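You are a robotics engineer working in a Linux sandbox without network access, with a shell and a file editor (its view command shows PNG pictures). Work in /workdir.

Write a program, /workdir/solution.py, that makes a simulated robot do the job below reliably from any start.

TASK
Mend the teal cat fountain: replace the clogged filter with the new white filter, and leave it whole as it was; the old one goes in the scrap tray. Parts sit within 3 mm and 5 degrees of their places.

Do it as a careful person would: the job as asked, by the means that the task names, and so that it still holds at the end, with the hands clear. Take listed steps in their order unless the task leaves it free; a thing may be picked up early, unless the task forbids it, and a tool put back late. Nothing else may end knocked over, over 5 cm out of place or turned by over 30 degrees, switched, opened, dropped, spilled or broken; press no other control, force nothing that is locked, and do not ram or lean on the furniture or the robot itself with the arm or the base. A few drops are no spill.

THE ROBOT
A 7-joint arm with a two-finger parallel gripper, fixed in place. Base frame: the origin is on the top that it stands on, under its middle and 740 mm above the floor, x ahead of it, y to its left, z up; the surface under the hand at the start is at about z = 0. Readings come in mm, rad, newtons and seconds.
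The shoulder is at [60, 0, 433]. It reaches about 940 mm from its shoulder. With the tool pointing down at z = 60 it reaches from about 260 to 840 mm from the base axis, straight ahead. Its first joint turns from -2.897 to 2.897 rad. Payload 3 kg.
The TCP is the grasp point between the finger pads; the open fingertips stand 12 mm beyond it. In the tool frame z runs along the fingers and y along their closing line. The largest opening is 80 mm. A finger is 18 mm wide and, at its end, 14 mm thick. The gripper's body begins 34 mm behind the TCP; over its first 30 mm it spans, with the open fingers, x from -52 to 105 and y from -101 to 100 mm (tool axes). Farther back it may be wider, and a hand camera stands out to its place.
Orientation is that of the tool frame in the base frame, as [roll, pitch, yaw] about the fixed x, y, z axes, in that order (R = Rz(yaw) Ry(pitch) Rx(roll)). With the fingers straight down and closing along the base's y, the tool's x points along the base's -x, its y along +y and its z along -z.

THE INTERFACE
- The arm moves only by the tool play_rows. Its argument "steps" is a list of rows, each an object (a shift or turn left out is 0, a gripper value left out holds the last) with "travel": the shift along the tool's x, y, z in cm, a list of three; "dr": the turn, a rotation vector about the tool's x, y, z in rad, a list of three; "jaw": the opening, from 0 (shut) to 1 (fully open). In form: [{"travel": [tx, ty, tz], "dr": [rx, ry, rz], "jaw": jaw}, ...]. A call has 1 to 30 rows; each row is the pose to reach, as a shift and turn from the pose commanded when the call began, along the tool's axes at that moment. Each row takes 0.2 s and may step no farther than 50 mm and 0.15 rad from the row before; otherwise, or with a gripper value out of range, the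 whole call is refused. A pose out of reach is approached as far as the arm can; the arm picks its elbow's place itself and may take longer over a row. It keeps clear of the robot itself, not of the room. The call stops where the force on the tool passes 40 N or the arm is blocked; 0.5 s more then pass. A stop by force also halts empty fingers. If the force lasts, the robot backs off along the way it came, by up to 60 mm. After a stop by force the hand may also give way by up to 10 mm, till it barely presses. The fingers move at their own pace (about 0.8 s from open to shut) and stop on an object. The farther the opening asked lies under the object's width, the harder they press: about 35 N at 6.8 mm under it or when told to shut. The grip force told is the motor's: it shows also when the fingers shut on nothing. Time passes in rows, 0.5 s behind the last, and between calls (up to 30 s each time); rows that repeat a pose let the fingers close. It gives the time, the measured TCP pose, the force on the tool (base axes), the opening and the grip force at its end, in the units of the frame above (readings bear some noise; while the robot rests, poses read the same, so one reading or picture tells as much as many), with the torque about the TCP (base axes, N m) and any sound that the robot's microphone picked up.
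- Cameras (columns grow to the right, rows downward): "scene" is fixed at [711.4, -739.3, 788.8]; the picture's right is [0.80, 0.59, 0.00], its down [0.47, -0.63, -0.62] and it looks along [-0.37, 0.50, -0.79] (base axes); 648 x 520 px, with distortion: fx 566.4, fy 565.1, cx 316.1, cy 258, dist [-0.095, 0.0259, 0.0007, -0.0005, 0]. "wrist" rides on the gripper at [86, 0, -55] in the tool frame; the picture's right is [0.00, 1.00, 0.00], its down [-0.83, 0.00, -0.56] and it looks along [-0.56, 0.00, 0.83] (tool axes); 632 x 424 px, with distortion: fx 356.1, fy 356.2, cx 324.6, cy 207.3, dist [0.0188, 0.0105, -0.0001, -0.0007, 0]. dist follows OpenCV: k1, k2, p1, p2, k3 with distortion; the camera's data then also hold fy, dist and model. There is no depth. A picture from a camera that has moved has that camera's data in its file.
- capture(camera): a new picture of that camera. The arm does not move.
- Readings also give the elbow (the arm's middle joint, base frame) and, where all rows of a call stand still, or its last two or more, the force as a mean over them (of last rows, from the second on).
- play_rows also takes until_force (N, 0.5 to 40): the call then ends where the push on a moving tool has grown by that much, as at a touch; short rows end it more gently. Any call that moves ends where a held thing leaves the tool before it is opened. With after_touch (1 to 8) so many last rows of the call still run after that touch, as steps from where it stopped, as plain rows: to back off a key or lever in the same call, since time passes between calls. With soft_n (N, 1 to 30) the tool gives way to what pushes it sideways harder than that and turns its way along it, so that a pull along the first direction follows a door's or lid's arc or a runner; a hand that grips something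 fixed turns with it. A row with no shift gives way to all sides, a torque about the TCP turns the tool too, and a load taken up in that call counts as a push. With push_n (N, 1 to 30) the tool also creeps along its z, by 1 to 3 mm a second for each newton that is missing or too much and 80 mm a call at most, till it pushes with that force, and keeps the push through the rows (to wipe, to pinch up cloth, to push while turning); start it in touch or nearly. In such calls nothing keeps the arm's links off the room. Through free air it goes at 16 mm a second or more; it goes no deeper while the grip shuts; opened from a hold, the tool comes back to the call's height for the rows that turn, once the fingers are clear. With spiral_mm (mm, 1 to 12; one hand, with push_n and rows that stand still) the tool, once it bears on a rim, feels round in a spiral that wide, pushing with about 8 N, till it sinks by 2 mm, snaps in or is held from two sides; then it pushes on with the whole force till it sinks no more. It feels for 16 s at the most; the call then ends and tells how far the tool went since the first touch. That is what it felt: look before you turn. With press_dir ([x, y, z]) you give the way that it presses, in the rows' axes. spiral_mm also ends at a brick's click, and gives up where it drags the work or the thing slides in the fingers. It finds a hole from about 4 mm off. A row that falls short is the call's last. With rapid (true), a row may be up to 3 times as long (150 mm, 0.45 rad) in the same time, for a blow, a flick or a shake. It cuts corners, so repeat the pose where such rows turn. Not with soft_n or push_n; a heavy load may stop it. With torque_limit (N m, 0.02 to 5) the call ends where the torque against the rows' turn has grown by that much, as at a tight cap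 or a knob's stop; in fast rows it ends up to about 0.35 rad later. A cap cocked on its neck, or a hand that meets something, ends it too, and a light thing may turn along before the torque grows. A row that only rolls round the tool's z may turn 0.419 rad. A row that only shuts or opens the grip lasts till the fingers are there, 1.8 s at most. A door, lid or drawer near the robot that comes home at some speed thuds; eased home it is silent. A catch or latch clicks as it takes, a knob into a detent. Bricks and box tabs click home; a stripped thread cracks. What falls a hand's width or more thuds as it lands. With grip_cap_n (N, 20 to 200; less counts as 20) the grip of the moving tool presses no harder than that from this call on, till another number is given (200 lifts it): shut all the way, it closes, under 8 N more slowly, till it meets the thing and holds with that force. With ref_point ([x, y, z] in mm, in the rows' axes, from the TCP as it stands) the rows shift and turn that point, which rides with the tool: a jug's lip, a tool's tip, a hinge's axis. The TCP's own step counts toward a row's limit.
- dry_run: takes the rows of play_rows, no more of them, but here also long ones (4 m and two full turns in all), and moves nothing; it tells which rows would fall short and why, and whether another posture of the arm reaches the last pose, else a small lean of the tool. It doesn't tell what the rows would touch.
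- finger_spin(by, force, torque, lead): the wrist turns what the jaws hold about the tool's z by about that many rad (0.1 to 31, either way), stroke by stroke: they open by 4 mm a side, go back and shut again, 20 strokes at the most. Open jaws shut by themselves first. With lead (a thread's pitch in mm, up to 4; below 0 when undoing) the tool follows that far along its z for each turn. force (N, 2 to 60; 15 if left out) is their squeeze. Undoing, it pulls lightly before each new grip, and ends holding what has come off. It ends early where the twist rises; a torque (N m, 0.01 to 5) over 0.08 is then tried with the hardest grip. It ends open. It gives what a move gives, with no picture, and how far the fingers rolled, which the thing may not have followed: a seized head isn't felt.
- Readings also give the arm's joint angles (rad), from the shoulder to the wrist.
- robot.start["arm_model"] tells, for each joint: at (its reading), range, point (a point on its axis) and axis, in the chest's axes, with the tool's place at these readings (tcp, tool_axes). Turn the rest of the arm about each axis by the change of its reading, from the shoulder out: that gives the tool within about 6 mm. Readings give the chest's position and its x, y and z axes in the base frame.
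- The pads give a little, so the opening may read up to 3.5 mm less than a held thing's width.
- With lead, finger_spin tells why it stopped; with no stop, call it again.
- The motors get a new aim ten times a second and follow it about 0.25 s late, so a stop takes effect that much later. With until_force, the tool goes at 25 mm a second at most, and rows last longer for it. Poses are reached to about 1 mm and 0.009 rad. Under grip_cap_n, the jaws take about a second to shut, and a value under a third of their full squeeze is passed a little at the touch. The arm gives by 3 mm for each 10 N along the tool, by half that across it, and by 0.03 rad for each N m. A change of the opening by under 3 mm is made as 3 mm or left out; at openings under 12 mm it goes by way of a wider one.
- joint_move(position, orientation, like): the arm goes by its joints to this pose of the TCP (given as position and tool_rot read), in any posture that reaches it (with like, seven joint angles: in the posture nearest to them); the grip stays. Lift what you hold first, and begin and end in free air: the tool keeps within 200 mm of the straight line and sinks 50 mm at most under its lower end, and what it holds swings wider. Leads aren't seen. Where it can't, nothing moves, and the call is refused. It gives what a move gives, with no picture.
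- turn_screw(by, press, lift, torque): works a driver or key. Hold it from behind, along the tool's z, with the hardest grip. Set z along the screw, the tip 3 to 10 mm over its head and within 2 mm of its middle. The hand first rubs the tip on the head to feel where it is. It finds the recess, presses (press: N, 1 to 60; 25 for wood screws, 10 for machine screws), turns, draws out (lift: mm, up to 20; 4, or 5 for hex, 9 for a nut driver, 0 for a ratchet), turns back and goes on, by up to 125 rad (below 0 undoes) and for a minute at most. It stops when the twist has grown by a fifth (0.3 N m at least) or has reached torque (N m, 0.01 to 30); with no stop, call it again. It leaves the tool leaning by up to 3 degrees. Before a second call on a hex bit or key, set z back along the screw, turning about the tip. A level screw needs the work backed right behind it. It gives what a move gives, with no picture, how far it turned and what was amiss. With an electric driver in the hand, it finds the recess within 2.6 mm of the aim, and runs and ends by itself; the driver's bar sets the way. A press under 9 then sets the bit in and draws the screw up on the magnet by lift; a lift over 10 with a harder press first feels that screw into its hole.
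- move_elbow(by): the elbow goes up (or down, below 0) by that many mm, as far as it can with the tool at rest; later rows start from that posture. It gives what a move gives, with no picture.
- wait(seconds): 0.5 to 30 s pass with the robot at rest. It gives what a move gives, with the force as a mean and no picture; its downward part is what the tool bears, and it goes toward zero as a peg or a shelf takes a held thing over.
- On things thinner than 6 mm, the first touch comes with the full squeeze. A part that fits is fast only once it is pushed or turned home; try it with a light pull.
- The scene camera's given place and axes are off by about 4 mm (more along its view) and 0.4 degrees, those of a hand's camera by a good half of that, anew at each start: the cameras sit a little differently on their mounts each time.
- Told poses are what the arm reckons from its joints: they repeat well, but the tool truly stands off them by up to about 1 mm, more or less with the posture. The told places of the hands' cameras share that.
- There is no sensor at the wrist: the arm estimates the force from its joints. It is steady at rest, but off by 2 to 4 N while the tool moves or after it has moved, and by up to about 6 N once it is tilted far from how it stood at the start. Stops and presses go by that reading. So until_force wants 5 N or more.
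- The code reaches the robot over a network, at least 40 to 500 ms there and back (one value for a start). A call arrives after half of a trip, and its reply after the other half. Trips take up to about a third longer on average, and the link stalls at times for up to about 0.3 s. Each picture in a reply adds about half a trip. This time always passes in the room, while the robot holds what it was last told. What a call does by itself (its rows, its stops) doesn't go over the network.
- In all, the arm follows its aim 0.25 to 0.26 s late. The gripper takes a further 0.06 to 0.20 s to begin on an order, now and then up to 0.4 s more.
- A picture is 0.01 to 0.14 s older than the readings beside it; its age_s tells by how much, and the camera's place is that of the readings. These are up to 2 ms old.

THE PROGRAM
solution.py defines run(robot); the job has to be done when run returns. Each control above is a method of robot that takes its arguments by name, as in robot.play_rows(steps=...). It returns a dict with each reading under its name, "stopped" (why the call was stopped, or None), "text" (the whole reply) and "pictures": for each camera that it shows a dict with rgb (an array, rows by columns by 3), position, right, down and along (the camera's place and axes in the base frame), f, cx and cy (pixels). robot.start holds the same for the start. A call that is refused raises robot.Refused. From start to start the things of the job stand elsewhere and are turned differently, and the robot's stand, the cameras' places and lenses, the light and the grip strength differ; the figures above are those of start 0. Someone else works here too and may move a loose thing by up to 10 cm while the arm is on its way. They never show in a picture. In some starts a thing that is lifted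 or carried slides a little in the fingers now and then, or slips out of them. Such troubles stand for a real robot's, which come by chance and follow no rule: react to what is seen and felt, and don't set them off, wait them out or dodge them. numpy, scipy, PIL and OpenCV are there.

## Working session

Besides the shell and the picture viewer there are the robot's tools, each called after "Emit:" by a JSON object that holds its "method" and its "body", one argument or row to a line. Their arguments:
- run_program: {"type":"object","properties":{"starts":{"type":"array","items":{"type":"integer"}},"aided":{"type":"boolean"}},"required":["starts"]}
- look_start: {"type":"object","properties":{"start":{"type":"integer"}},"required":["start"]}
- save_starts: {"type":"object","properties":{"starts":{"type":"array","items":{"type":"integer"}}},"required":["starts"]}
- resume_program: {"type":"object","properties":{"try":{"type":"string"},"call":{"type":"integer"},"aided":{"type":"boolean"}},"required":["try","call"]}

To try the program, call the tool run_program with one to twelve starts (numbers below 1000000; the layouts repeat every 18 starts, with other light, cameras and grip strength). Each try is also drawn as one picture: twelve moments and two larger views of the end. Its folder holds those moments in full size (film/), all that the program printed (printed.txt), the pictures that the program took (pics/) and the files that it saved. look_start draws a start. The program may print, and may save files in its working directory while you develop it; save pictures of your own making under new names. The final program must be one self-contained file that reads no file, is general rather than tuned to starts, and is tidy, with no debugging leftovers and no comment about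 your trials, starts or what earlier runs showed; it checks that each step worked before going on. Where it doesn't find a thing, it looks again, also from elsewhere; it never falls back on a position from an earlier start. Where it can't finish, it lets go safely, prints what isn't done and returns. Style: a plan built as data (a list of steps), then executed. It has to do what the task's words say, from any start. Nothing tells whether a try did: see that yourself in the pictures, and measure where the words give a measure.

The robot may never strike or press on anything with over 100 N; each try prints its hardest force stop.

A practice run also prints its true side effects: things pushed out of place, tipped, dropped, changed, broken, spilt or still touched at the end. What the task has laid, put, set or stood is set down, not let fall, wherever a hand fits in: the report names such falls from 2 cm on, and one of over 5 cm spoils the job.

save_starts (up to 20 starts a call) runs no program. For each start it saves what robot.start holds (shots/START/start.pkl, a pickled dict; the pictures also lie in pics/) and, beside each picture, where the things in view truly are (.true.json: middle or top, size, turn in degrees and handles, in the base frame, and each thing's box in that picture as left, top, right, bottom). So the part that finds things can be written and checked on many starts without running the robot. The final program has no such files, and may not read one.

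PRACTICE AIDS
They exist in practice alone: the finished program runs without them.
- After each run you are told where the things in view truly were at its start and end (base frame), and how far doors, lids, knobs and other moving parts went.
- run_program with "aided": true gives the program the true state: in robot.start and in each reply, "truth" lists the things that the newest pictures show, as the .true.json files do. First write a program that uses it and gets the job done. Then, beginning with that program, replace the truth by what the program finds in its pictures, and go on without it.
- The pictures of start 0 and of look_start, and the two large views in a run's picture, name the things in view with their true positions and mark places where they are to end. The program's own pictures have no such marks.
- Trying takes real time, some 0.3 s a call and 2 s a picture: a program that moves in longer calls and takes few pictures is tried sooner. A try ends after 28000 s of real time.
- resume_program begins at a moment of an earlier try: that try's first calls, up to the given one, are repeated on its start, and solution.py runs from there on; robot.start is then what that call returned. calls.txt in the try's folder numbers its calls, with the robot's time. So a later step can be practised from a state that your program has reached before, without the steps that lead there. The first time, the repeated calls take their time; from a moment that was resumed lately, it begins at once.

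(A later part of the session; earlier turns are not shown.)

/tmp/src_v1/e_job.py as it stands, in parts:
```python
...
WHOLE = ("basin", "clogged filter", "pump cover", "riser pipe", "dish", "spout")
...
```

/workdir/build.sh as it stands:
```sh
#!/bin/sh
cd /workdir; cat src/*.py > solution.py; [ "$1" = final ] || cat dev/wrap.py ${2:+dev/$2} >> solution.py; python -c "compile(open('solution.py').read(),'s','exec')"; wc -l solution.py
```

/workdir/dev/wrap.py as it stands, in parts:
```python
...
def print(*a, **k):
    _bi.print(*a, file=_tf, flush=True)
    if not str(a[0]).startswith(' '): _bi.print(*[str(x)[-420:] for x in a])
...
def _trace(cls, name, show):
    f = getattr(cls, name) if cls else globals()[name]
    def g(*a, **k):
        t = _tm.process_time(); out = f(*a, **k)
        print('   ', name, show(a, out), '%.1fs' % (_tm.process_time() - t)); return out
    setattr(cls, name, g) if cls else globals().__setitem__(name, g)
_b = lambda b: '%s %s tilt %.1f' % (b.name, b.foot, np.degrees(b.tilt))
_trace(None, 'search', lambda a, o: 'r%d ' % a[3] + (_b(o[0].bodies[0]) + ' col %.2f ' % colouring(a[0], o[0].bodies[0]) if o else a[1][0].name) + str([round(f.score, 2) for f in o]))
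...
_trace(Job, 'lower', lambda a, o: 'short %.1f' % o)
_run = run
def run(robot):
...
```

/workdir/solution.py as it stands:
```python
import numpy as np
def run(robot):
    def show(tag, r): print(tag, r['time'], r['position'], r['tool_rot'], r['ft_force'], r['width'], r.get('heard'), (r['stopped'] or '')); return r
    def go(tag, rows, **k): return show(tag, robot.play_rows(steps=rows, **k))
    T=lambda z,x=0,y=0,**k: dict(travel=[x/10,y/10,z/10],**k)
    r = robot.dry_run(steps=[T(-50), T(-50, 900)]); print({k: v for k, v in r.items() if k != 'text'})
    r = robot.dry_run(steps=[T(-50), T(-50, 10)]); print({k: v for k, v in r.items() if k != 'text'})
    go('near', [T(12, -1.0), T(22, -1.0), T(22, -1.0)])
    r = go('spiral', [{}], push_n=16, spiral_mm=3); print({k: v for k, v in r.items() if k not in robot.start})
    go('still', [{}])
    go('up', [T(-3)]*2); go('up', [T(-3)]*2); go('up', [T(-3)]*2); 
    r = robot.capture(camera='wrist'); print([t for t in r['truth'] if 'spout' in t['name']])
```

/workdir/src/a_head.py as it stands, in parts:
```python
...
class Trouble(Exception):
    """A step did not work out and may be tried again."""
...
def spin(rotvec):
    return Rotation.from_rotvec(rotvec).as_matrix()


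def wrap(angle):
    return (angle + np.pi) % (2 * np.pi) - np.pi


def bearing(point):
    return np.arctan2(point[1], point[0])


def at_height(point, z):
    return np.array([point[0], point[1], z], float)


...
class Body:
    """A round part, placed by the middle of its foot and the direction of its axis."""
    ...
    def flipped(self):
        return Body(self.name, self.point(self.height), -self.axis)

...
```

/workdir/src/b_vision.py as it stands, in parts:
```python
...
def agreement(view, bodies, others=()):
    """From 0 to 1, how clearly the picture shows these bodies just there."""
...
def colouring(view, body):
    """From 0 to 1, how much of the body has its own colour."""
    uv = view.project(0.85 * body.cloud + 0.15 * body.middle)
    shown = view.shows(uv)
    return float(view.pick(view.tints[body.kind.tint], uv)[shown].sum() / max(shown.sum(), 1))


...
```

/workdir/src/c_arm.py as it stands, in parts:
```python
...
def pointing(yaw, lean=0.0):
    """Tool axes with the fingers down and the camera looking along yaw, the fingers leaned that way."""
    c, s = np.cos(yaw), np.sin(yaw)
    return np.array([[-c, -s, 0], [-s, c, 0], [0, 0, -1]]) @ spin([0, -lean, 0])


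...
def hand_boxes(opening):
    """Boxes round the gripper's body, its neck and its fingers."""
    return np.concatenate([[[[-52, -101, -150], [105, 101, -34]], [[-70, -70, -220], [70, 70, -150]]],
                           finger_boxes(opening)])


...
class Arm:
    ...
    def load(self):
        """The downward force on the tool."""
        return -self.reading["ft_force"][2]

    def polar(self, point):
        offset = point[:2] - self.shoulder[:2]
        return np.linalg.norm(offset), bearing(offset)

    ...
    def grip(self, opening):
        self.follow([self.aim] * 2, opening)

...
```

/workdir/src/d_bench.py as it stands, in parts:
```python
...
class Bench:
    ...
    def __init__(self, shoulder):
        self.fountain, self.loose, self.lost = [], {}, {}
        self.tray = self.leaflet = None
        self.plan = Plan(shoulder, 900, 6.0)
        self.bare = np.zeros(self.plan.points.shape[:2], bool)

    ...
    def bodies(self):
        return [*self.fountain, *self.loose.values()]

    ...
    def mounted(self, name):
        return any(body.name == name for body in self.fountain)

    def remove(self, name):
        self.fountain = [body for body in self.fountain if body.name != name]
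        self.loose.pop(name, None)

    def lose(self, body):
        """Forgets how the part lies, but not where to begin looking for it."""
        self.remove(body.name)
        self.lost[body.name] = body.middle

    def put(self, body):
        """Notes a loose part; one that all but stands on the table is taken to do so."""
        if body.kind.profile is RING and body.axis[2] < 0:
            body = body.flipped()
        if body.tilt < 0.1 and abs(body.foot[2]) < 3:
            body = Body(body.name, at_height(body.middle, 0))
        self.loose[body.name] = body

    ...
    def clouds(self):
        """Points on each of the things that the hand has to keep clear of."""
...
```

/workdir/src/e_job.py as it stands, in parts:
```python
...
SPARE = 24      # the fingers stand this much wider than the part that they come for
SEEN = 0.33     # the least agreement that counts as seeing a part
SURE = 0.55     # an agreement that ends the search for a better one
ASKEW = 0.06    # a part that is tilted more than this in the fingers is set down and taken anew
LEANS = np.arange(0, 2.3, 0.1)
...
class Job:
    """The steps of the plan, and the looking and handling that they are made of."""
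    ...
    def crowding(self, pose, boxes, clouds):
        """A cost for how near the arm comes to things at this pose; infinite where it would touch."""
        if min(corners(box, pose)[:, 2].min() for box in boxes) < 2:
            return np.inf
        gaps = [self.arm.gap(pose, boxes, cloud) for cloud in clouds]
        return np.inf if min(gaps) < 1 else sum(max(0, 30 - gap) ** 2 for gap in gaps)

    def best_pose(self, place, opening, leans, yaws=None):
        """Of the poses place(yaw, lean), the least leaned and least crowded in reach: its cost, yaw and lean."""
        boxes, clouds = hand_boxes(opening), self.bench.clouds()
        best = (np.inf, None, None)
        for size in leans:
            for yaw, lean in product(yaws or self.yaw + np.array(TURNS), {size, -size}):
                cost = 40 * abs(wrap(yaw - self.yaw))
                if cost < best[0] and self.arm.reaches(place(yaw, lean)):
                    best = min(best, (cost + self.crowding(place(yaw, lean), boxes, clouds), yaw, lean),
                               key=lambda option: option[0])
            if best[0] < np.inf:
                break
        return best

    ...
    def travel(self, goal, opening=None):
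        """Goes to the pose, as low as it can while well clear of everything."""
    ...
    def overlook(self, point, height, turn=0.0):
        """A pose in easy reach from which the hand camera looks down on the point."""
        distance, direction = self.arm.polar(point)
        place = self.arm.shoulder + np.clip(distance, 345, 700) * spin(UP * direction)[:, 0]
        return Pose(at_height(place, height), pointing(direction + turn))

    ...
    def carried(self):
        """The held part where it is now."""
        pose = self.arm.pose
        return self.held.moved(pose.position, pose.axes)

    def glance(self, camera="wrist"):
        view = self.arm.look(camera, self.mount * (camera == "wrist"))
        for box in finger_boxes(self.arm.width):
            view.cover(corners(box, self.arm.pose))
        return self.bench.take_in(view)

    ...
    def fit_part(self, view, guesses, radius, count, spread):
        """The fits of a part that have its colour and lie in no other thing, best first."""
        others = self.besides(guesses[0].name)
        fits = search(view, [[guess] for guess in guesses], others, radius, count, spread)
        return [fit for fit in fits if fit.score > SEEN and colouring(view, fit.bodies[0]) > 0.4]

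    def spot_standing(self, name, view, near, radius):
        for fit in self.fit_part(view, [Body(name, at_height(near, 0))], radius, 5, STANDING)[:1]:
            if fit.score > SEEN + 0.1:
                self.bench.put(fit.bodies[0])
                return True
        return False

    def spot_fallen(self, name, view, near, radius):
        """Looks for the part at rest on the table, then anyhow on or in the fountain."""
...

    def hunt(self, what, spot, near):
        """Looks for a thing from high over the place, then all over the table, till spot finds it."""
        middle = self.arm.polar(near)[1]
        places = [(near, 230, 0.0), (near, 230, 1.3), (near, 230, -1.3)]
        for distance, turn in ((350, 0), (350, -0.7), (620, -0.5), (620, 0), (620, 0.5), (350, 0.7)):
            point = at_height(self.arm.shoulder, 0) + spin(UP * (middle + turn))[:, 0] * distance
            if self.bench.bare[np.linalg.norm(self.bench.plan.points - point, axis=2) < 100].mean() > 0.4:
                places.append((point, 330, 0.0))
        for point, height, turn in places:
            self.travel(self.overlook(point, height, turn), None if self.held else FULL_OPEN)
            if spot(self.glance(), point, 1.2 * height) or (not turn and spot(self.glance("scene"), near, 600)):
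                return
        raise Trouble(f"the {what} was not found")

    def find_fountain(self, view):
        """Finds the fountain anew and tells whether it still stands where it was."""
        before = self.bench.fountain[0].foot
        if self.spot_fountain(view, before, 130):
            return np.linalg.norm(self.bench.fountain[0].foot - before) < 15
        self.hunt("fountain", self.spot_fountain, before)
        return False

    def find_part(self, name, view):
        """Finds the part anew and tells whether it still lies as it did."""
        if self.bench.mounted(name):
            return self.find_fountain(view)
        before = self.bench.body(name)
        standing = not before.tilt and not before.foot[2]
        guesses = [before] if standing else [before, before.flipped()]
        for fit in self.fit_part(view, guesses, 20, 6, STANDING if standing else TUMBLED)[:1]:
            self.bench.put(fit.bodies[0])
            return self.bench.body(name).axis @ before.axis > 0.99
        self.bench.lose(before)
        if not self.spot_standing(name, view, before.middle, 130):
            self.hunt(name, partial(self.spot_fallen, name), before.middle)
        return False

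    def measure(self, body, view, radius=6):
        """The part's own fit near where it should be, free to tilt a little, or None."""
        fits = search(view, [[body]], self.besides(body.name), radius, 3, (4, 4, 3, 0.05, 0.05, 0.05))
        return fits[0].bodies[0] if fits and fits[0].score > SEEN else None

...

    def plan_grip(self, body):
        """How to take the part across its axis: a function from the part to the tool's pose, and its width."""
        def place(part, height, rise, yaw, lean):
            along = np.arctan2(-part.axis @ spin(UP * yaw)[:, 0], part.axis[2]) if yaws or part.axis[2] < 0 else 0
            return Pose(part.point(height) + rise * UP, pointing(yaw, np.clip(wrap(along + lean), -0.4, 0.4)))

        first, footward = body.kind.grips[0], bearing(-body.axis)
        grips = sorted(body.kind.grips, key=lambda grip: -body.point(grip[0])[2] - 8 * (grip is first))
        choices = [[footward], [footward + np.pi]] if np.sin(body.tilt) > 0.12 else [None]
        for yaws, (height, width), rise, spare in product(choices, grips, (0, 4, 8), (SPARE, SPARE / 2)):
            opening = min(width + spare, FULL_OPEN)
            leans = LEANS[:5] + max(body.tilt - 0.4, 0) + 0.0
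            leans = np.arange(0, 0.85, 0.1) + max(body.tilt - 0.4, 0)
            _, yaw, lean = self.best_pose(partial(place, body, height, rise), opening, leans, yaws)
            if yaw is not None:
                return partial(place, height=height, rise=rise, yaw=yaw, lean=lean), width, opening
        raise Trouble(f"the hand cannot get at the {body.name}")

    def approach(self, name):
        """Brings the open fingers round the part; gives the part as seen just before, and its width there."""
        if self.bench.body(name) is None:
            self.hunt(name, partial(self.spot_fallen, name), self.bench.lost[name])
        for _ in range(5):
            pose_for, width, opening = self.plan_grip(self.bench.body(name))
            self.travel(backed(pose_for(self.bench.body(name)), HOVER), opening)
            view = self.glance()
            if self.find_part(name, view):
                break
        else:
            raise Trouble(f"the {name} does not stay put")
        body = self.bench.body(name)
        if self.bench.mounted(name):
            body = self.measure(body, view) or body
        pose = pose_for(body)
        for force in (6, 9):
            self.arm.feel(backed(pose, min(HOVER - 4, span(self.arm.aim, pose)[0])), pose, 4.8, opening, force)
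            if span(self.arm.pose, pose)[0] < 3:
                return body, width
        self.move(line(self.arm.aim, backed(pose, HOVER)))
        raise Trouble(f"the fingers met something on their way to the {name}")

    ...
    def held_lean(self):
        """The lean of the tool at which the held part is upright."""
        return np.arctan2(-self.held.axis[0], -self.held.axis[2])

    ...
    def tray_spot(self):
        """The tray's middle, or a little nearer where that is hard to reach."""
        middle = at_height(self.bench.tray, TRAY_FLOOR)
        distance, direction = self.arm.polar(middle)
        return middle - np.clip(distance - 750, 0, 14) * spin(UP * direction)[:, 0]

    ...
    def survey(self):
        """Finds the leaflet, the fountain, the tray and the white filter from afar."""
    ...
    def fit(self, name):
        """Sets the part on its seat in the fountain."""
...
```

```bash
cd /workdir && python - <<'E'
s=open('src/e_job.py').read()
a=s.index('    def plan_grip'); b=s.index('    def approach')
s=s[:a]+'''    def plan_grip(self, body):
        """How to take the part across its axis: a function from the part to the tool's pose, its width, the opening."""
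        def place(part, yaw, lean, height, rise, slant):
            return Pose(part.point(height) + rise * UP, pointing(yaw, slant + lean))

        slant, footward = min(body.tilt, 0.4) * (body.tilt > 0.12), bearing(-body.axis)
        ways = [([footward], slant), ([footward + np.pi], -slant)] if np.sin(body.tilt) > 0.12 else [(None, slant)]
        grips = sorted(body.kind.grips, key=lambda grip: -body.point(grip[0])[2] - 8 * (grip is body.kind.grips[0]))
        for (yaws, slant), (height, width), rise, spare in product(ways, grips, (0, 4, 8), (SPARE, SPARE / 2)):
            pose_for, opening = partial(place, height=height, rise=rise, slant=slant), min(width + spare, FULL_OPEN)
            _, yaw, lean = self.best_pose(partial(pose_for, body), opening, LEANS[:6], yaws)
            if yaw is not None:
                return partial(pose_for, yaw=yaw, lean=lean), width, opening
        raise Trouble(f"the hand cannot get at the {body.name}")

'''+s[b:]
a=s.index('    def hunt'); b=s.index('    def find_fountain')
s=s[:a]+'''    def hunt(self, what, spot, near):
        """Looks for a thing from three sides of the place, then all over the table, till spot finds it."""
        places = [(near, 230, turn) for turn in (0, 1.3, -1.3)]
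        for distance, turn in ((350, 0), (350, -0.7), (620, -0.5), (620, 0), (620, 0.5), (350, 0.7)):
            point = at_height(self.arm.shoulder, 0) + spin(UP * (self.arm.polar(near)[1] + turn))[:, 0] * distance
            if self.bench.bare[np.linalg.norm(self.bench.plan.points - point, axis=2) < 100].mean() > 0.4:
                places.append((point, 330, 0))
        for count, (point, height, turn) in enumerate(places):
            self.travel(self.overlook(point, height, turn), None if self.held else FULL_OPEN)
            if spot(self.glance(), point, 1.2 * height) or (count % 3 == 2 and spot(self.glance("scene"), near, 600)):
                return
        raise Trouble(f"the {what} was not found")

'''+s[b:]
a=s.index('    def find_part'); b=s.index('    def measure(')
s=s[:a]+'''    def find_part(self, name, view):
        """Finds the part anew and tells whether it still lies as it did."""
        if self.bench.mounted(name):
            return self.find_fountain(view)
        before = self.bench.body(name)
        standing = not before.tilt and not before.foot[2]
        fits = self.fit_part(view, [before, before.flipped()], 20, 6, STANDING if standing else TUMBLED)
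        if fits and fits[0].score > CLEAR:
            self.bench.put(fits[0].bodies[0])
        else:
            self.bench.lose(before)
            if not self.spot_fallen(name, view, before.middle, 130):
                self.bench.vacant[name].append(before.middle)
                self.hunt(name, partial(self.spot_fallen, name), before.middle)
                return False
        after = self.bench.body(name)
        return after.axis @ before.axis > 0.99 and np.linalg.norm(after.middle - before.middle) < 20

'''+s[b:]
s=s.replace('''        return [fit for fit in fits if fit.score > SEEN and colouring(view, fit.bodies[0]) > 0.4]
''','''        vacant = self.bench.vacant[guesses[0].name]
        return [fit for fit in fits if fit.score > SEEN and colouring(view, fit.bodies[0]) > 0.4
                and all(np.linalg.norm(fit.bodies[0].middle - point) > 15 or fit.score > SURE for point in vacant)]
''').replace('"""The fits of a part that have its colour and lie in no other thing, best first."""','"""The fits of a part that have its colour, best first; weak ones where it was not found are left out."""')
s=s.replace("SEEN + 0.1","CLEAR").replace('''SURE = 0.55 ''','''CLEAR = 0.43    # the same where it is not known just where the part is
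SURE = 0.55 ''')
open('src/e_job.py','w').write(s)
s=open('src/d_bench.py').read()
s=s.replace('''        self.fountain, self.loose, self.lost = [], {}, {}
''','''        self.fountain, self.loose, self.lost = [], {}, {}
        self.vacant = {name: [] for name in KINDS}
''')
open('src/d_bench.py','w').write(s)
s=open('dev/wrap.py').read()
a=s.index("_b = lambda"); b=s.index("_run = run")
s=s[:a]+'''_b = lambda b: '%s %s tilt %.1f head %.0f' % (b.name, b.foot, np.degrees(b.tilt), np.degrees(bearing(b.axis)))
_trace(None, 'search', lambda a, o: 'n%d r%d ' % (len(a[1]), a[3]) + (_b(o[0].bodies[0]) + ' col %.2f ' % colouring(a[0], o[0].bodies[0]) if o else a[1][0][0].name) + str([round(f.score, 2) for f in o[:3]]))
_trace(None, 'calibrate', lambda a, o: '%.2f %s %s' % (o[0], o[1][:3], np.degrees(o[1][3:]) * 10))
_trace(None, 'find_tray', lambda a, o: o)
_trace(None, 'find_leaflet', lambda a, o: o)
_trace(Job, 'measure_held', lambda a, o: 'HELD %s %s lean %.1f agree %.2f' % (a[0].held.name, a[0].held.foot, np.degrees(a[0].held_lean()), agreement(a[1], [a[0].carried()])))
_trace(Job, 'free_spot', lambda a, o: o)
_trace(Job, 'lower', lambda a, o: 'short %.1f' % o)
_trace(Job, 'plan_grip', lambda a, o: '%s %s' % (_b(a[1]), {k: round(float(v), 2) for k, v in o[0].keywords.items()}))
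_attempt = attempt
def attempt(job, step):
    print(' STEP', step.words); return _attempt(job, step)
'''+s[b:]
open('dev/wrap.py','w').write(s)
E
./build.sh dev && cat > /tmp/t.py <<'E'
from common import *
class R:
    Refused=RuntimeError
    def __init__(s,n): s.start=pickle.load(open(f'/workdir/shots/{n}/start.pkl','rb'))
for n in range(18):
    t0=time.time()
    j=Job(R(n)); j.rise=lambda by:None; j.hunt=lambda *a: print('HUNT',a[0]); j.survey()
    b=j.bench; j.yaw=j.arm.polar(b.fountain[0].foot)[1]
    out=[]
    for name in WHOLE[:0:-1]+('white filter',):
        body=b.body(name)
        if body is None: continue
        k=j.plan_grip(body)[0].keywords; out.append((name[:5],int(np.degrees(wrap(k['yaw']-j.yaw))),round(k['lean'],1),k['rise']))
        b.remove(name)
    j.held=Body('clogged filter',[0,0,28.5],[0,0,-1]); j.hold_width=45
    c,y,l=j.best_pose(partial(j.standing,j.tray_spot()),59,LEANS[:7]) if b.tray is not None else (0,0,0)
    print(n,[o for o in out if o[1] or o[2] or o[3]],'tray',round(c),y and int(np.degrees(wrap(y-j.yaw))),l,'%.1f'%(time.time()-t0))
E
PYTHONPATH=$PYTHONPATH:dev python /tmp/t.py
```

```text
1361 solution.py
0 [('riser', 15, np.float64(0.0), 0), ('white', 165, np.float64(0.0), 0)] tray 244 15 0.0 3.4
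1 [('clogg', 14, np.float64(0.0), 0), ('white', 14, np.float64(0.0), 0)] tray 949 164 -0.1 3.8
2 [('riser', 14, np.float64(0.0), 0), ('white', 135, np.float64(0.0), 0)] tray 216 0 0.0 3.0
3 [('riser', -14, np.float64(0.0), 0), ('white', -180, np.float64(0.0), 0)] tray 273 -14 0.0 3.4
4 [('clogg', 14, np.float64(0.0), 0), ('white', 165, np.float64(0.0), 0)] tray 287 14 0.0 3.6
5 [('white', 59, np.float64(0.0), 0)] tray 267 59 0.0 3.1
6 [('riser', 15, np.float64(0.0), 0), ('white', 0, np.float64(0.2), 0)] tray 1476 59 0.1 3.2
7 [('riser', -14, np.float64(0.0), 0)] tray 267 0 0.0 3.2
8 [('riser', 14, np.float64(0.0), 0)] tray 775 0 0.1 3.5
9 [('riser', -15, np.float64(0.0), 0), ('pump ', 15, np.float64(0.0), 0), ('clogg', 15, np.float64(0.0), 0), ('white', 90, np.float64(0.0), 0)] tray 319 0 0.0 3.4
10 [] tray 1169 75 0.1 3.6
11 [('clogg', 14, np.float64(0.0), 0), ('white', -14, np.float64(0.0), 0)] tray 1446 59 0.30000000000000004 3.3
12 [('riser', 15, np.float64(0.0), 0), ('white', 75, np.float64(0.0), 0)] tray 223 -15 0.0 3.1
13 [('riser', 15, np.float64(0.0), 0), ('white', 135, np.float64(0.0), 0)] tray 727 -45 0.0 3.1
14 [('clogg', 14, np.float64(0.0), 0), ('white', 30, np.float64(0.0), 0)] tray 618 -29 0.0 3.0
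15 [('white', 14, np.float64(0.0), 0)] tray 252 45 0.0 2.8
16 [('pump ', 14, np.float64(0.0), 0), ('clogg', 14, np.float64(0.0), 0), ('white', 104, np.float64(0.0), 0)] tray 698 0 0.1 3.5
17 [('white', 90, np.float64(0.0), 0)] tray 828 29 0.0 4.0
```

```bash
cd /workdir && python - <<'E'
s=open('src/e_job.py').read()
s=s.replace("cost = 40 * abs(wrap(yaw - self.yaw))","cost = 120 * abs(wrap(yaw - self.yaw))")
s=s.replace('''            if self.find_part(name, view):
                break
        else:
            raise Trouble(f"the {name} does not stay put")
''','''            if self.find_part(name, view):
                if self.crowding(pose_for(self.bench.body(name)), hand_boxes(opening), self.bench.clouds()) < np.inf:
                    break
        else:
            raise Trouble(f"the {name} does not stay put")
''')
open('src/e_job.py','w').write(s)
E
./build.sh dev
```

```text
1362 solution.py
```

Emit:
{"method": "run_program", "body": {
  "starts": [0,1,2,3,5,6,7,8,10,15,16,17],
  "aided": true
}}

```text
start 0: the program ran to its end; ended at 320 s after 152 calls; force stops 0; side effects: none; picture: runs/022_start0/film.png
truly, at the start (base frame, mm): cat fountain basin middle [299.0, -180.0, 32.0], turned -76.0 degrees; white filter middle [458.0, -277.0, 16.0], turned -38.0 degrees; drinking dish middle [299.0, -180.0, 85.0], turned -76.0 degrees; pump cover middle [299.0, -180.0, 27.0], turned -76.0 degrees; fountain spout middle [299.0, -180.0, 109.0], turned -76.0 degrees; scrap top [623.0, -351.0, 4.0], turned 102.0 degrees; scrap tray middle [623.0, -351.0, 11.0], turned 102.0 degrees
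truly, at the end (base frame, mm): cat fountain basin middle [298.0, -178.0, 32.0], turned -75.0 degrees; drinking dish middle [298.0, -177.0, 85.0], turned -74.0 degrees; pump cover middle [298.0, -178.0, 27.0], turned -76.0 degrees; riser pipe middle [298.0, -178.0, 78.0], turned -76.0 degrees; fountain spout middle [298.0, -178.0, 109.0], turned -74.0 degrees; clogged filter middle [622.0, -353.0, 20.0], turned -61.0 degrees; scrap top [623.0, -351.0, 4.0], turned 102.0 degrees; leaflet middle [508.0, 45.0, 133.0], turned -35.0 degrees; scrap tray middle [623.0, -351.0, 11.0], turned 102.0 degrees
The fountain is whole with the white filter in it; the clogged one is in the scrap tray.

start 1: the program ran to its end; ended at 328 s after 151 calls; force stops 0; side effects: none; picture: runs/022_start1/film.png
truly, at the start (base frame, mm): cat fountain basin middle [319.0, 564.0, 32.0], turned 38.0 degrees; white filter middle [563.0, 569.0, 16.0], turned 119.0 degrees; drinking dish middle [319.0, 564.0, 85.0], turned 38.0 degrees; pump cover middle [319.0, 564.0, 27.0], turned 38.0 degrees; fountain spout middle [319.0, 564.0, 109.0], turned 38.0 degrees; scrap top [434.0, 712.0, 4.0], turned 40.0 degrees; leaflet middle [76.0, 626.0, 133.0], turned 45.0 degrees
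truly, at the end (base frame, mm): cat fountain basin middle [319.0, 561.0, 32.0], turned 38.0 degrees; drinking dish middle [320.0, 561.0, 85.0], turned 36.0 degrees; pump cover middle [319.0, 561.0, 27.0], turned 40.0 degrees; fountain spout middle [319.0, 561.0, 109.0], turned 36.0 degrees; clogged filter middle [425.0, 700.0, 20.0], turned -140.0 degrees; scrap top [435.0, 710.0, 4.0], turned 40.0 degrees; leaflet middle [76.0, 626.0, 133.0], turned 45.0 degrees; scrap tray middle [435.0, 710.0, 11.0], turned 40.0 degrees
The fountain is whole with the white filter in it; the clogged one is in the scrap tray.

start 2: the program ran to its end; ended at 385 s after 149 calls; force stops 0; side effects: none; picture: runs/022_start2/film.png
truly, at the start (base frame, mm): cat fountain basin middle [274.0, 327.0, 32.0], turned 65.0 degrees; white filter middle [426.0, 481.0, 16.0], turned -31.0 degrees; drinking dish middle [275.0, 327.0, 85.0], turned 65.0 degrees; pump cover middle [274.0, 327.0, 27.0], turned 65.0 degrees; fountain spout middle [274.0, 327.0, 109.0], turned 65.0 degrees; scrap top [331.0, 603.0, 4.0], turned 111.0 degrees
truly, at the end (base frame, mm): cat fountain basin middle [273.0, 325.0, 32.0], turned 65.0 degrees; drinking dish middle [274.0, 325.0, 85.0], turned 65.0 degrees; pump cover middle [273.0, 325.0, 27.0], turned 65.0 degrees; fountain spout middle [273.0, 325.0, 109.0], turned 58.0 degrees; clogged filter middle [330.0, 601.0, 20.0], turned 65.0 degrees; scrap top [331.0, 603.0, 4.0], turned 111.0 degrees; scrap tray middle [331.0, 603.0, 11.0], turned 111.0 degrees; leaflet middle [130.0, 705.0, 133.0], turned 50.0 degrees
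The fountain is whole with the white filter in it; the clogged one is in the scrap tray.

start 3: the program ran to its end; ended at 367 s after 158 calls; force stops 0; side effects: none; picture: runs/022_start3/film.png
truly, at the start (base frame, mm): cat fountain basin middle [143.0, 520.0, 32.0], turned -81.0 degrees; white filter middle [163.0, 297.0, 16.0], turned 177.0 degrees; drinking dish middle [143.0, 520.0, 85.0], turned -81.0 degrees; pump cover middle [143.0, 520.0, 27.0], turned -81.0 degrees; fountain spout middle [143.0, 520.0, 109.0], turned -81.0 degrees; scrap top [361.0, 256.0, 4.0], turned -60.0 degrees; leaflet middle [490.0, 572.0, 133.0], turned -101.0 degrees; scrap tray middle [361.0, 256.0, 11.0], turned -60.0 degrees
truly, at the end (base frame, mm): cat fountain basin middle [144.0, 518.0, 32.0], turned -81.0 degrees; drinking dish middle [144.0, 519.0, 85.0], turned -81.0 degrees; pump cover middle [144.0, 518.0, 27.0], turned -80.0 degrees; fountain spout middle [144.0, 518.0, 109.0], turned -82.0 degrees; clogged filter middle [361.0, 257.0, 20.0], turned -96.0 degrees; scrap top [361.0, 256.0, 4.0], turned -60.0 degrees; leaflet middle [490.0, 572.0, 133.0], turned -101.0 degrees; scrap tray middle [361.0, 256.0, 11.0], turned -60.0 degrees
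The fountain is whole with the white filter in it; the clogged one is in the scrap tray.

start 5: the program ran to its end; ended at 342 s after 159 calls; force stops 0; side effects: none; picture: runs/022_start5/film.png
truly, at the start (base frame, mm): cat fountain basin middle [423.0, 129.0, 32.0], turned -3.0 degrees; white filter middle [631.0, 78.0, 16.0], turned -102.0 degrees; drinking dish middle [423.0, 129.0, 85.0], turned -3.0 degrees; pump cover middle [423.0, 129.0, 27.0], turned -3.0 degrees; riser pipe middle [423.0, 129.0, 78.0], turned -3.0 degrees; fountain spout middle [423.0, 129.0, 109.0], turned -3.0 degrees; scrap top [776.0, 119.0, 4.0], turned 26.0 degrees; leaflet middle [426.0, 373.0, 133.0], turned 2.0 degrees; scrap tray middle [776.0, 119.0, 11.0], turned 26.0 degrees
truly, at the end (base frame, mm): cat fountain basin middle [422.0, 128.0, 32.0], turned -3.0 degrees; drinking dish middle [422.0, 128.0, 85.0], turned -4.0 degrees; pump cover middle [422.0, 128.0, 27.0], turned -3.0 degrees; fountain spout middle [422.0, 128.0, 109.0], turned -3.0 degrees; clogged filter middle [776.0, 118.0, 20.0], turned 56.0 degrees; scrap top [776.0, 119.0, 4.0], turned 26.0 degrees; leaflet middle [426.0, 373.0, 133.0], turned 2.0 degrees; scrap tray middle [776.0, 119.0, 11.0], turned 26.0 degrees
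While trying to calibrate the hand camera: the fountain was not where it had been seen.
The fountain is whole with the white filter in it; the clogged one is in the scrap tray.

start 6: the program ran to its end; ended at 362 s after 162 calls; force stops 0; side effects: none; picture: runs/022_start6/film.png
truly, at the start (base frame, mm): cat fountain basin middle [285.0, 325.0, 32.0], turned 42.0 degrees; white filter middle [545.0, 631.0, 16.0], turned -123.0 degrees; drinking dish middle [285.0, 325.0, 85.0], turned 42.0 degrees; pump cover middle [285.0, 325.0, 27.0], turned 42.0 degrees; fountain spout middle [285.0, 325.0, 109.0], turned 42.0 degrees; scrap top [408.0, 720.0, 4.0], turned 62.0 degrees; leaflet middle [80.0, 559.0, 133.0], turned 29.0 degrees
truly, at the end (base frame, mm): cat fountain basin middle [284.0, 323.0, 32.0], turned 42.0 degrees; drinking dish middle [284.0, 324.0, 85.0], turned 44.0 degrees; pump cover middle [284.0, 323.0, 27.0], turned 42.0 degrees; fountain spout middle [284.0, 323.0, 109.0], turned 42.0 degrees; clogged filter middle [402.0, 704.0, 20.0], turned 87.0 degrees; scrap top [408.0, 720.0, 4.0], turned 62.0 degrees; leaflet middle [80.0, 559.0, 133.0], turned 29.0 degrees
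The fountain is whole with the white filter in it; the clogged one is in the scrap tray.

start 7: the program ran to its end; ended at 236 s after 90 calls; force stops 0; side effects: none; picture: runs/022_start7/film.png
truly, at the start (base frame, mm): cat fountain basin middle [204.0, 650.0, 32.0], turned -132.0 degrees; white filter middle [258.0, 168.0, 16.0], turned -96.0 degrees; drinking dish middle [204.0, 650.0, 85.0], turned -132.0 degrees; pump cover middle [204.0, 650.0, 27.0], turned -132.0 degrees; fountain spout middle [204.0, 650.0, 109.0], turned -132.0 degrees; scrap top [234.0, 422.0, 4.0], turned -162.0 degrees; scrap tray middle [234.0, 422.0, 11.0], turned -162.0 degrees
truly, at the end (base frame, mm): cat fountain basin middle [204.0, 650.0, 32.0], turned -132.0 degrees; white filter middle [258.0, 168.0, 16.0], turned -96.0 degrees; drinking dish middle [-24.0, 684.0, 10.0], turned -132.0 degrees; pump cover middle [359.0, 251.0, 20.0], turned -133.0 degrees; riser pipe middle [-71.0, 396.0, 31.0], turned -132.0 degrees; fountain spout middle [48.0, 493.0, 12.0], turned -133.0 degrees; clogged filter middle [233.0, 423.0, 20.0], turned -132.0 degrees; scrap top [234.0, 422.0, 4.0], turned -162.0 degrees; paperweight middle [480.0, 20.0, 31.0], turned -78.0 degrees; scrap tray middle [234.0, 422.0, 11.0], turned -162.0 degrees
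While trying to fit the white filter: the arm did not get there (out of reach).
While trying to fit the white filter: the arm did not get there (out of reach).
While trying to fit the white filter: the arm did not get there (out of reach).
While trying to fit the white filter: the arm did not get there (out of reach).
While trying to fit the white filter: the arm did not get there (out of reach).
Not done: fit the white filter; fit the pump cover; fit the riser pipe; fit the dish; fit the spout; take the hand clear.

start 8: the program ran to its end; ended at 313 s after 147 calls; force stops 0; side effects: none; picture: runs/022_start8/film.png
truly, at the start (base frame, mm): cat fountain basin middle [435.0, 39.0, 32.0], turned 36.0 degrees; white filter middle [747.0, 24.0, 16.0], turned 153.0 degrees; drinking dish middle [435.0, 39.0, 85.0], turned 36.0 degrees; pump cover middle [435.0, 39.0, 27.0], turned 36.0 degrees; riser pipe middle [435.0, 39.0, 78.0], turned 36.0 degrees; fountain spout middle [435.0, 39.0, 109.0], turned 36.0 degrees; scrap top [861.0, 110.0, 4.0], turned -4.0 degrees; leaflet middle [510.0, 307.0, 133.0], turned -3.0 degrees
truly, at the end (base frame, mm): cat fountain basin middle [435.0, 38.0, 32.0], turned 36.0 degrees; drinking dish middle [435.0, 38.0, 85.0], turned 37.0 degrees; pump cover middle [435.0, 38.0, 27.0], turned 52.0 degrees; fountain spout middle [435.0, 38.0, 109.0], turned 36.0 degrees; clogged filter middle [844.0, 110.0, 20.0], turned 7.0 degrees; scrap top [861.0, 110.0, 4.0], turned -4.0 degrees; leaflet middle [510.0, 307.0, 133.0], turned -3.0 degrees
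The fountain is whole with the white filter in it; the clogged one is in the scrap tray.

start 10: the program ran to its end; ended at 376 s after 151 calls; force stops 0; side effects: none; picture: runs/022_start10/film.png
truly, at the start (base frame, mm): cat fountain basin middle [266.0, 347.0, 32.0], turned -4.0 degrees; white filter middle [355.0, 635.0, 16.0], turned -43.0 degrees; drinking dish middle [266.0, 347.0, 85.0], turned -4.0 degrees; pump cover middle [266.0, 347.0, 27.0], turned -4.0 degrees; fountain spout middle [266.0, 347.0, 109.0], turned -4.0 degrees; scrap top [197.0, 765.0, 4.0], turned 26.0 degrees; leaflet middle [-72.0, 536.0, 133.0], turned 42.0 degrees; scrap tray middle [197.0, 765.0, 11.0], turned 26.0 degrees
truly, at the end (base frame, mm): cat fountain basin middle [266.0, 345.0, 32.0], turned -3.0 degrees; drinking dish middle [265.0, 345.0, 85.0], turned -1.0 degrees; pump cover middle [266.0, 345.0, 27.0], turned -3.0 degrees; fountain spout middle [266.0, 345.0, 109.0], turned -3.0 degrees; clogged filter middle [199.0, 747.0, 20.0], turned 72.0 degrees; scrap top [197.0, 765.0, 4.0], turned 26.0 degrees; leaflet middle [-72.0, 536.0, 133.0], turned 42.0 degrees
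The fountain is whole with the white filter in it; the clogged one is in the scrap tray.

start 15: the program ran to its end; ended at 396 s after 157 calls; force stops 0; side effects: none; picture: runs/022_start15/film.png
truly, at the start (base frame, mm): cat fountain basin middle [225.0, 571.0, 32.0], turned -38.0 degrees; white filter middle [67.0, 377.0, 16.0], turned 143.0 degrees; drinking dish middle [225.0, 570.0, 85.0], turned -38.0 degrees; pump cover middle [225.0, 571.0, 27.0], turned -38.0 degrees; fountain spout middle [225.0, 571.0, 109.0], turned -38.0 degrees; scrap top [298.0, 191.0, 4.0], turned 176.0 degrees; leaflet middle [482.0, 516.0, 133.0], turned -92.0 degrees; scrap tray middle [298.0, 191.0, 11.0], turned 176.0 degrees
truly, at the end (base frame, mm): cat fountain basin middle [224.0, 568.0, 32.0], turned -38.0 degrees; drinking dish middle [224.0, 568.0, 85.0], turned -38.0 degrees; pump cover middle [224.0, 568.0, 27.0], turned -38.0 degrees; fountain spout middle [224.0, 568.0, 109.0], turned -38.0 degrees; clogged filter middle [300.0, 191.0, 20.0], turned 7.0 degrees; leaflet middle [482.0, 516.0, 133.0], turned -92.0 degrees; scrap tray middle [298.0, 191.0, 11.0], turned 176.0 degrees
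The fountain is whole with the white filter in it; the clogged one is in the scrap tray.

start 16: the program ran to its end; ended at 384 s after 160 calls; force stops 0; side effects: none; picture: runs/022_start16/film.png
truly, at the start (base frame, mm): cat fountain basin middle [259.0, 450.0, 32.0], turned 48.0 degrees; white filter middle [454.0, 497.0, 16.0], turned -125.0 degrees; drinking dish middle [259.0, 450.0, 85.0], turned 48.0 degrees; pump cover middle [259.0, 450.0, 27.0], turned 48.0 degrees; fountain spout middle [259.0, 450.0, 109.0], turned 48.0 degrees; scrap top [486.0, 667.0, 4.0], turned -168.0 degrees; leaflet middle [137.0, 664.0, 133.0], turned 46.0 degrees
truly, at the end (base frame, mm): cat fountain basin middle [259.0, 447.0, 32.0], turned 48.0 degrees; drinking dish middle [259.0, 448.0, 85.0], turned 48.0 degrees; pump cover middle [259.0, 447.0, 27.0], turned 48.0 degrees; fountain spout middle [259.0, 447.0, 109.0], turned 45.0 degrees; clogged filter middle [476.0, 652.0, 20.0], turned 47.0 degrees; scrap top [486.0, 667.0, 4.0], turned -168.0 degrees; leaflet middle [137.0, 664.0, 133.0], turned 46.0 degrees; scrap tray middle [486.0, 667.0, 11.0], turned -168.0 degrees
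While trying to take off the riser pipe: the riser pipe slipped out of the fingers.
The fountain is whole with the white filter in it; the clogged one is in the scrap tray.

start 17: the program ran to its end; ended at 337 s after 152 calls; force stops 0; side effects: none; picture: runs/022_start17/film.png
truly, at the start (base frame, mm): cat fountain basin middle [325.0, 451.0, 32.0], turned 47.0 degrees; white filter middle [525.0, 439.0, 16.0], turned 26.0 degrees; drinking dish middle [325.0, 451.0, 85.0], turned 47.0 degrees; pump cover middle [325.0, 451.0, 27.0], turned 47.0 degrees; fountain spout middle [325.0, 451.0, 109.0], turned 47.0 degrees; scrap top [361.0, 701.0, 4.0], turned 12.0 degrees; leaflet middle [62.0, 555.0, 133.0], turned 50.0 degrees
truly, at the end (base frame, mm): cat fountain basin middle [325.0, 448.0, 32.0], turned 46.0 degrees; drinking dish middle [325.0, 448.0, 85.0], turned 47.0 degrees; pump cover middle [325.0, 448.0, 27.0], turned 48.0 degrees; fountain spout middle [325.0, 448.0, 109.0], turned 47.0 degrees; clogged filter middle [356.0, 691.0, 20.0], turned 77.0 degrees; scrap top [361.0, 701.0, 4.0], turned 12.0 degrees; leaflet middle [62.0, 555.0, 133.0], turned 50.0 degrees; scrap tray middle [361.0, 701.0, 11.0], turned 12.0 degrees
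The fountain is whole with the white filter in it; the clogged one is in the scrap tray.
```

```bash
cd /workdir; grep -A14 "STEP put the clogged" runs/022_start7/trace.txt | cut -c1-200 | tail -3; grep -A12 "STEP fit the white" runs/022_start7/trace.txt | cut -c1-260; echo; sed -n 1,45p runs/022_start5/trace.txt | cut -c1-200
```

```text
  #70 t158  n17  p [229.8, 428.1, 88.4] rot [-3.14, 0.0, -1.78] q [ 0.9  0.6  0.2  2.4 -0.5  0.2  0.2] F [1.9 0.2 0. ] w 44.9  
  #71 pic wrist
    measure_held HELD clogged filter [ 0.7  0.1 33.4] lean 0.1 agree 0.56 0.4s
 STEP fit the white filter
    plan_grip white filter [488.8  21.1   0. ] tilt 0.0 head 0 {'height': 28.0, 'rise': 0.0, 'slant': 0.0, 'yaw': 1.36, 'lean': 0.0} 0.0s
  #77 t174  n22  p [489.3, 36.9, 177.2] rot [3.14, 0.0, -1.78] q [-0.1  0.2  0.2  2.6 -0.1  0.3 -1.2] F [1.1 0.6 0.5] w 69.8  
  #78 t177  n8  p [489.5, 21.2, 77.2] rot [3.14, 0.0, -1.78] q [-0.1  0.5  0.   2.5 -0.3  0.1 -1.1] F [ 1.8 -1.1  0.2] w 69.8  
  #79 pic wrist
    search n2 r20 white filter [491.1  17.5  32. ] tilt 180.0 head 153 col 0.13 [0.22, 0.22, 0.21] 0.2s
    search n31 r130 white filter [475.4  19.3  23.9] tilt 90.0 head 0 col 0.17 [0.28, 0.28, 0.27] 11.1s
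  #80 t194  n22  p [489.6, 21.8, 229.6] rot [-3.14, 0.0, -3.09] q [-0.2  0.1  0.2  2.6 -0.   0.5  0. ] F [ 1.2 -1.2 -0.5] w 79.7  
  #81 t194  n1  p [489.6, 21.8, 229.6] rot [-3.14, 0.0, -3.09] q [-0.2  0.1  0.2  2.6 -0.   0.5  0. ] F [ 1.2 -1.2 -0.5] w 79.7  
  #82 pic wrist
    search n31 r276 white filter [503.4  27.8  24.5] tilt 90.1 head -167 col 0.14 [0.3, 0.29, 0.28] 12.3s
  #83 t211  n16  p [489.1, 21.4, 229.5] rot [3.14, 0.0, -1.79] q [-0.2  0.1  0.3  2.6 -0.   0.5 -1.3] F [ 0.1 -0.9 -0.2] w 79.7  
  #84 pic wrist

 STEP find the things
    find_leaflet [413.  284.    0.1] 0.9s
  #1 t2  n2  p [476.3, 92.0, 320.4] rot [-3.14, 0.0, -3.14] q [ 0.2 -0.2  0.   2.6  0.   0.7  0.2] F [-1.6  0.2 -1.9] w 80.1  
    search n1 r20 basin [469.9 112.5   0. ] tilt 0.0 head -141 col 0.59 [0.23, 0.21, 0.2] 0.2s
    search n1 r750 basin [402.3 132.2   0. ] tilt 0.0 head -2 col 0.77 [0.58, 0.22, 0.16] 0.8s
    find_tray [763.3 121.2   0.4] 0.5s
    search n1 r750 white filter [615.6  79.1  -0. ] tilt 0.0 head -19 col 1.00 [0.69, 0.38, 0.27] 0.7s
 STEP calibrate the hand camera
  #2 t8  n17  p [402.1, 131.5, 184.9] rot [-3.14, 0.0, 2.31] q [ 0.1  0.1  0.3  2.8 -0.1  0.3  1.2] F [-2.3  1.1  0.8] w 80.1  
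  #3 pic wrist
  #4 t12  n15  p [402.1, 131.7, 184.8] rot [-3.14, -0.0, -2.78] q [-0.   0.1  0.4  2.8 -0.1  0.3  0.1] F [-2.3  0.4 -0.3] w 80.1  
  #5 pic wrist
  #6 t15  n15  p [402.6, 132.1, 184.9] rot [-3.14, 0.0, -1.58] q [-0.1  0.1  0.5  2.8 -0.1  0.2 -1.1] F [-2.2  1.3 -0.6] w 80.1  
  #7 pic wrist
    search n1 r20 basin [409.3 143.5  -0.1] tilt 0.0 head -13 col 0.23 [0.16, 0.16, 0.16] 0.4s
    search n1 r20 basin [418.5 136.5  -0.5] tilt 0.0 head 127 col 0.29 [0.18, 0.18, 0.16] 0.4s
    search n1 r20 basin [418.9 129.5  -0.5] tilt 0.0 head 164 col 0.18 [0.25, 0.21, 0.2] 0.5s
    calibrate 0.15 [ 1.7  5.1 -4.8] [-1.7  0.9  0.5] 1.7s
    search n1 r20 basin [418.3 123.6  -0.1] tilt 0.0 head 128 col 0.24 [0.18, 0.16, 0.15] 0.4s
    search n1 r20 basin [416.2 139.2   0.5] tilt 0.0 head -70 col 0.31 [0.17, 0.16, 0.16] 0.4s
    search n1 r20 basin [418.2 134.7  -0. ] tilt 0.0 head 165 col 0.19 [0.21, 0.19, 0.18] 0.4s
    calibrate 0.16 [-0.4 -4.  -6.2] [ 1.1 -1.  -0.7] 1.5s
    search n1 r20 basin [417.3 124.    0.2] tilt 0.0 head 55 col 0.25 [0.18, 0.15, 0.14] 0.4s
    search n1 r20 basin [418.  129.5   0.5] tilt 0.0 head 177 col 0.33 [0.22, 0.18, 0.16] 0.4s
    search n1 r20 basin [418.4 129.3   0.4] tilt 0.0 head 41 col 0.19 [0.22, 0.21, 0.21] 0.4s
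    calibrate 0.19 [ 1.8 -3.3  0.5] [-3.2 -2.3 -1.8] 1.4s
    search n1 r20 basin [418.3 130.8   0.4] tilt 0.0 head 136 col 0.24 [0.23, 0.17, 0.15] 0.4s
    search n1 r20 basin [417.9 129.5   0.5] tilt 0.0 head 170 col 0.34 [0.23, 0.2, 0.17] 0.4s
    search n1 r20 basin [417.6 127.6   0. ] tilt 0.0 head 34 col 0.20 [0.22, 0.22, 0.2] 0.4s
    calibrate 0.22 [-0.7  1.2  5.9] [ 1.5 -1.  -0.6] 1.5s
    search n1 r20 basin [421.9 129.   -0.6] tilt 0.0 head 3 col 0.22 [0.35, 0.31, 0.3] 0.5s
    search n1 r20 basin [422.  129.4  -0.8] tilt 0.0 head 22 col 0.33 [0.31, 0.31, 0.3] 0.4s
    search n1 r20 basin [420.5 132.5  -1.4] tilt 0.0 head 5 col 0.19 [0.35, 0.3, 0.29] 0.4s
    calibrate 0.32 [ 1.3 -2.1  5.4] [-2.9 -3.9 -2.8] 1.7s
  #8 t28  n18  p [402.1, 132.1, 229.5] rot [3.14, 0.0, -2.77] q [-0.2 -0.1  0.6  2.8  0.2  0.4 -0.1] F [-0.5 -0.8 -0.8] w 80.1  
  #9 pic wrist
    search n1 r20 basin [423.3 129.    0.5] tilt 0.0 head -27 col 0.29 [0.74, 0.25, 0.25] 0.4s
While trying to calibrate the hand camera: the fountain was not where it had been seen.
  #10 t32  n18  p [423.6, 128.7, 185.0] rot [-3.14, 0.0, -1.6] q [-0.1  0.1  0.4  2.8 -0.2  0.3 -1.1] F [-0.8  2.3  0. ] w 80.1  
  #11 pic wrist
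  #12 t36  n15  p [423.5, 128.6, 185.4] rot [3.14, 0.0, -2.8] q [ 0.   0.1  0.3  2.8 -0.1  0.3  0.1] F [-1.9  0.4 -2. ] w 80.1  
  #13 pic wrist
  #14 t40  n15  p [423.3, 128.6, 185.2] rot [3.14, 0.0, 2.28] q [ 0.2  0.1  0.1  2.8 -0.1  0.3  1.2] F [ 0.   0.3 -1. ] w 80.1  
  #15 pic wrist
    search n1 r20 basin [424.6 130.3   1.1] tilt 0.0 head -151 col 0.19 [0.29, 0.28, 0.27] 0.5s
```

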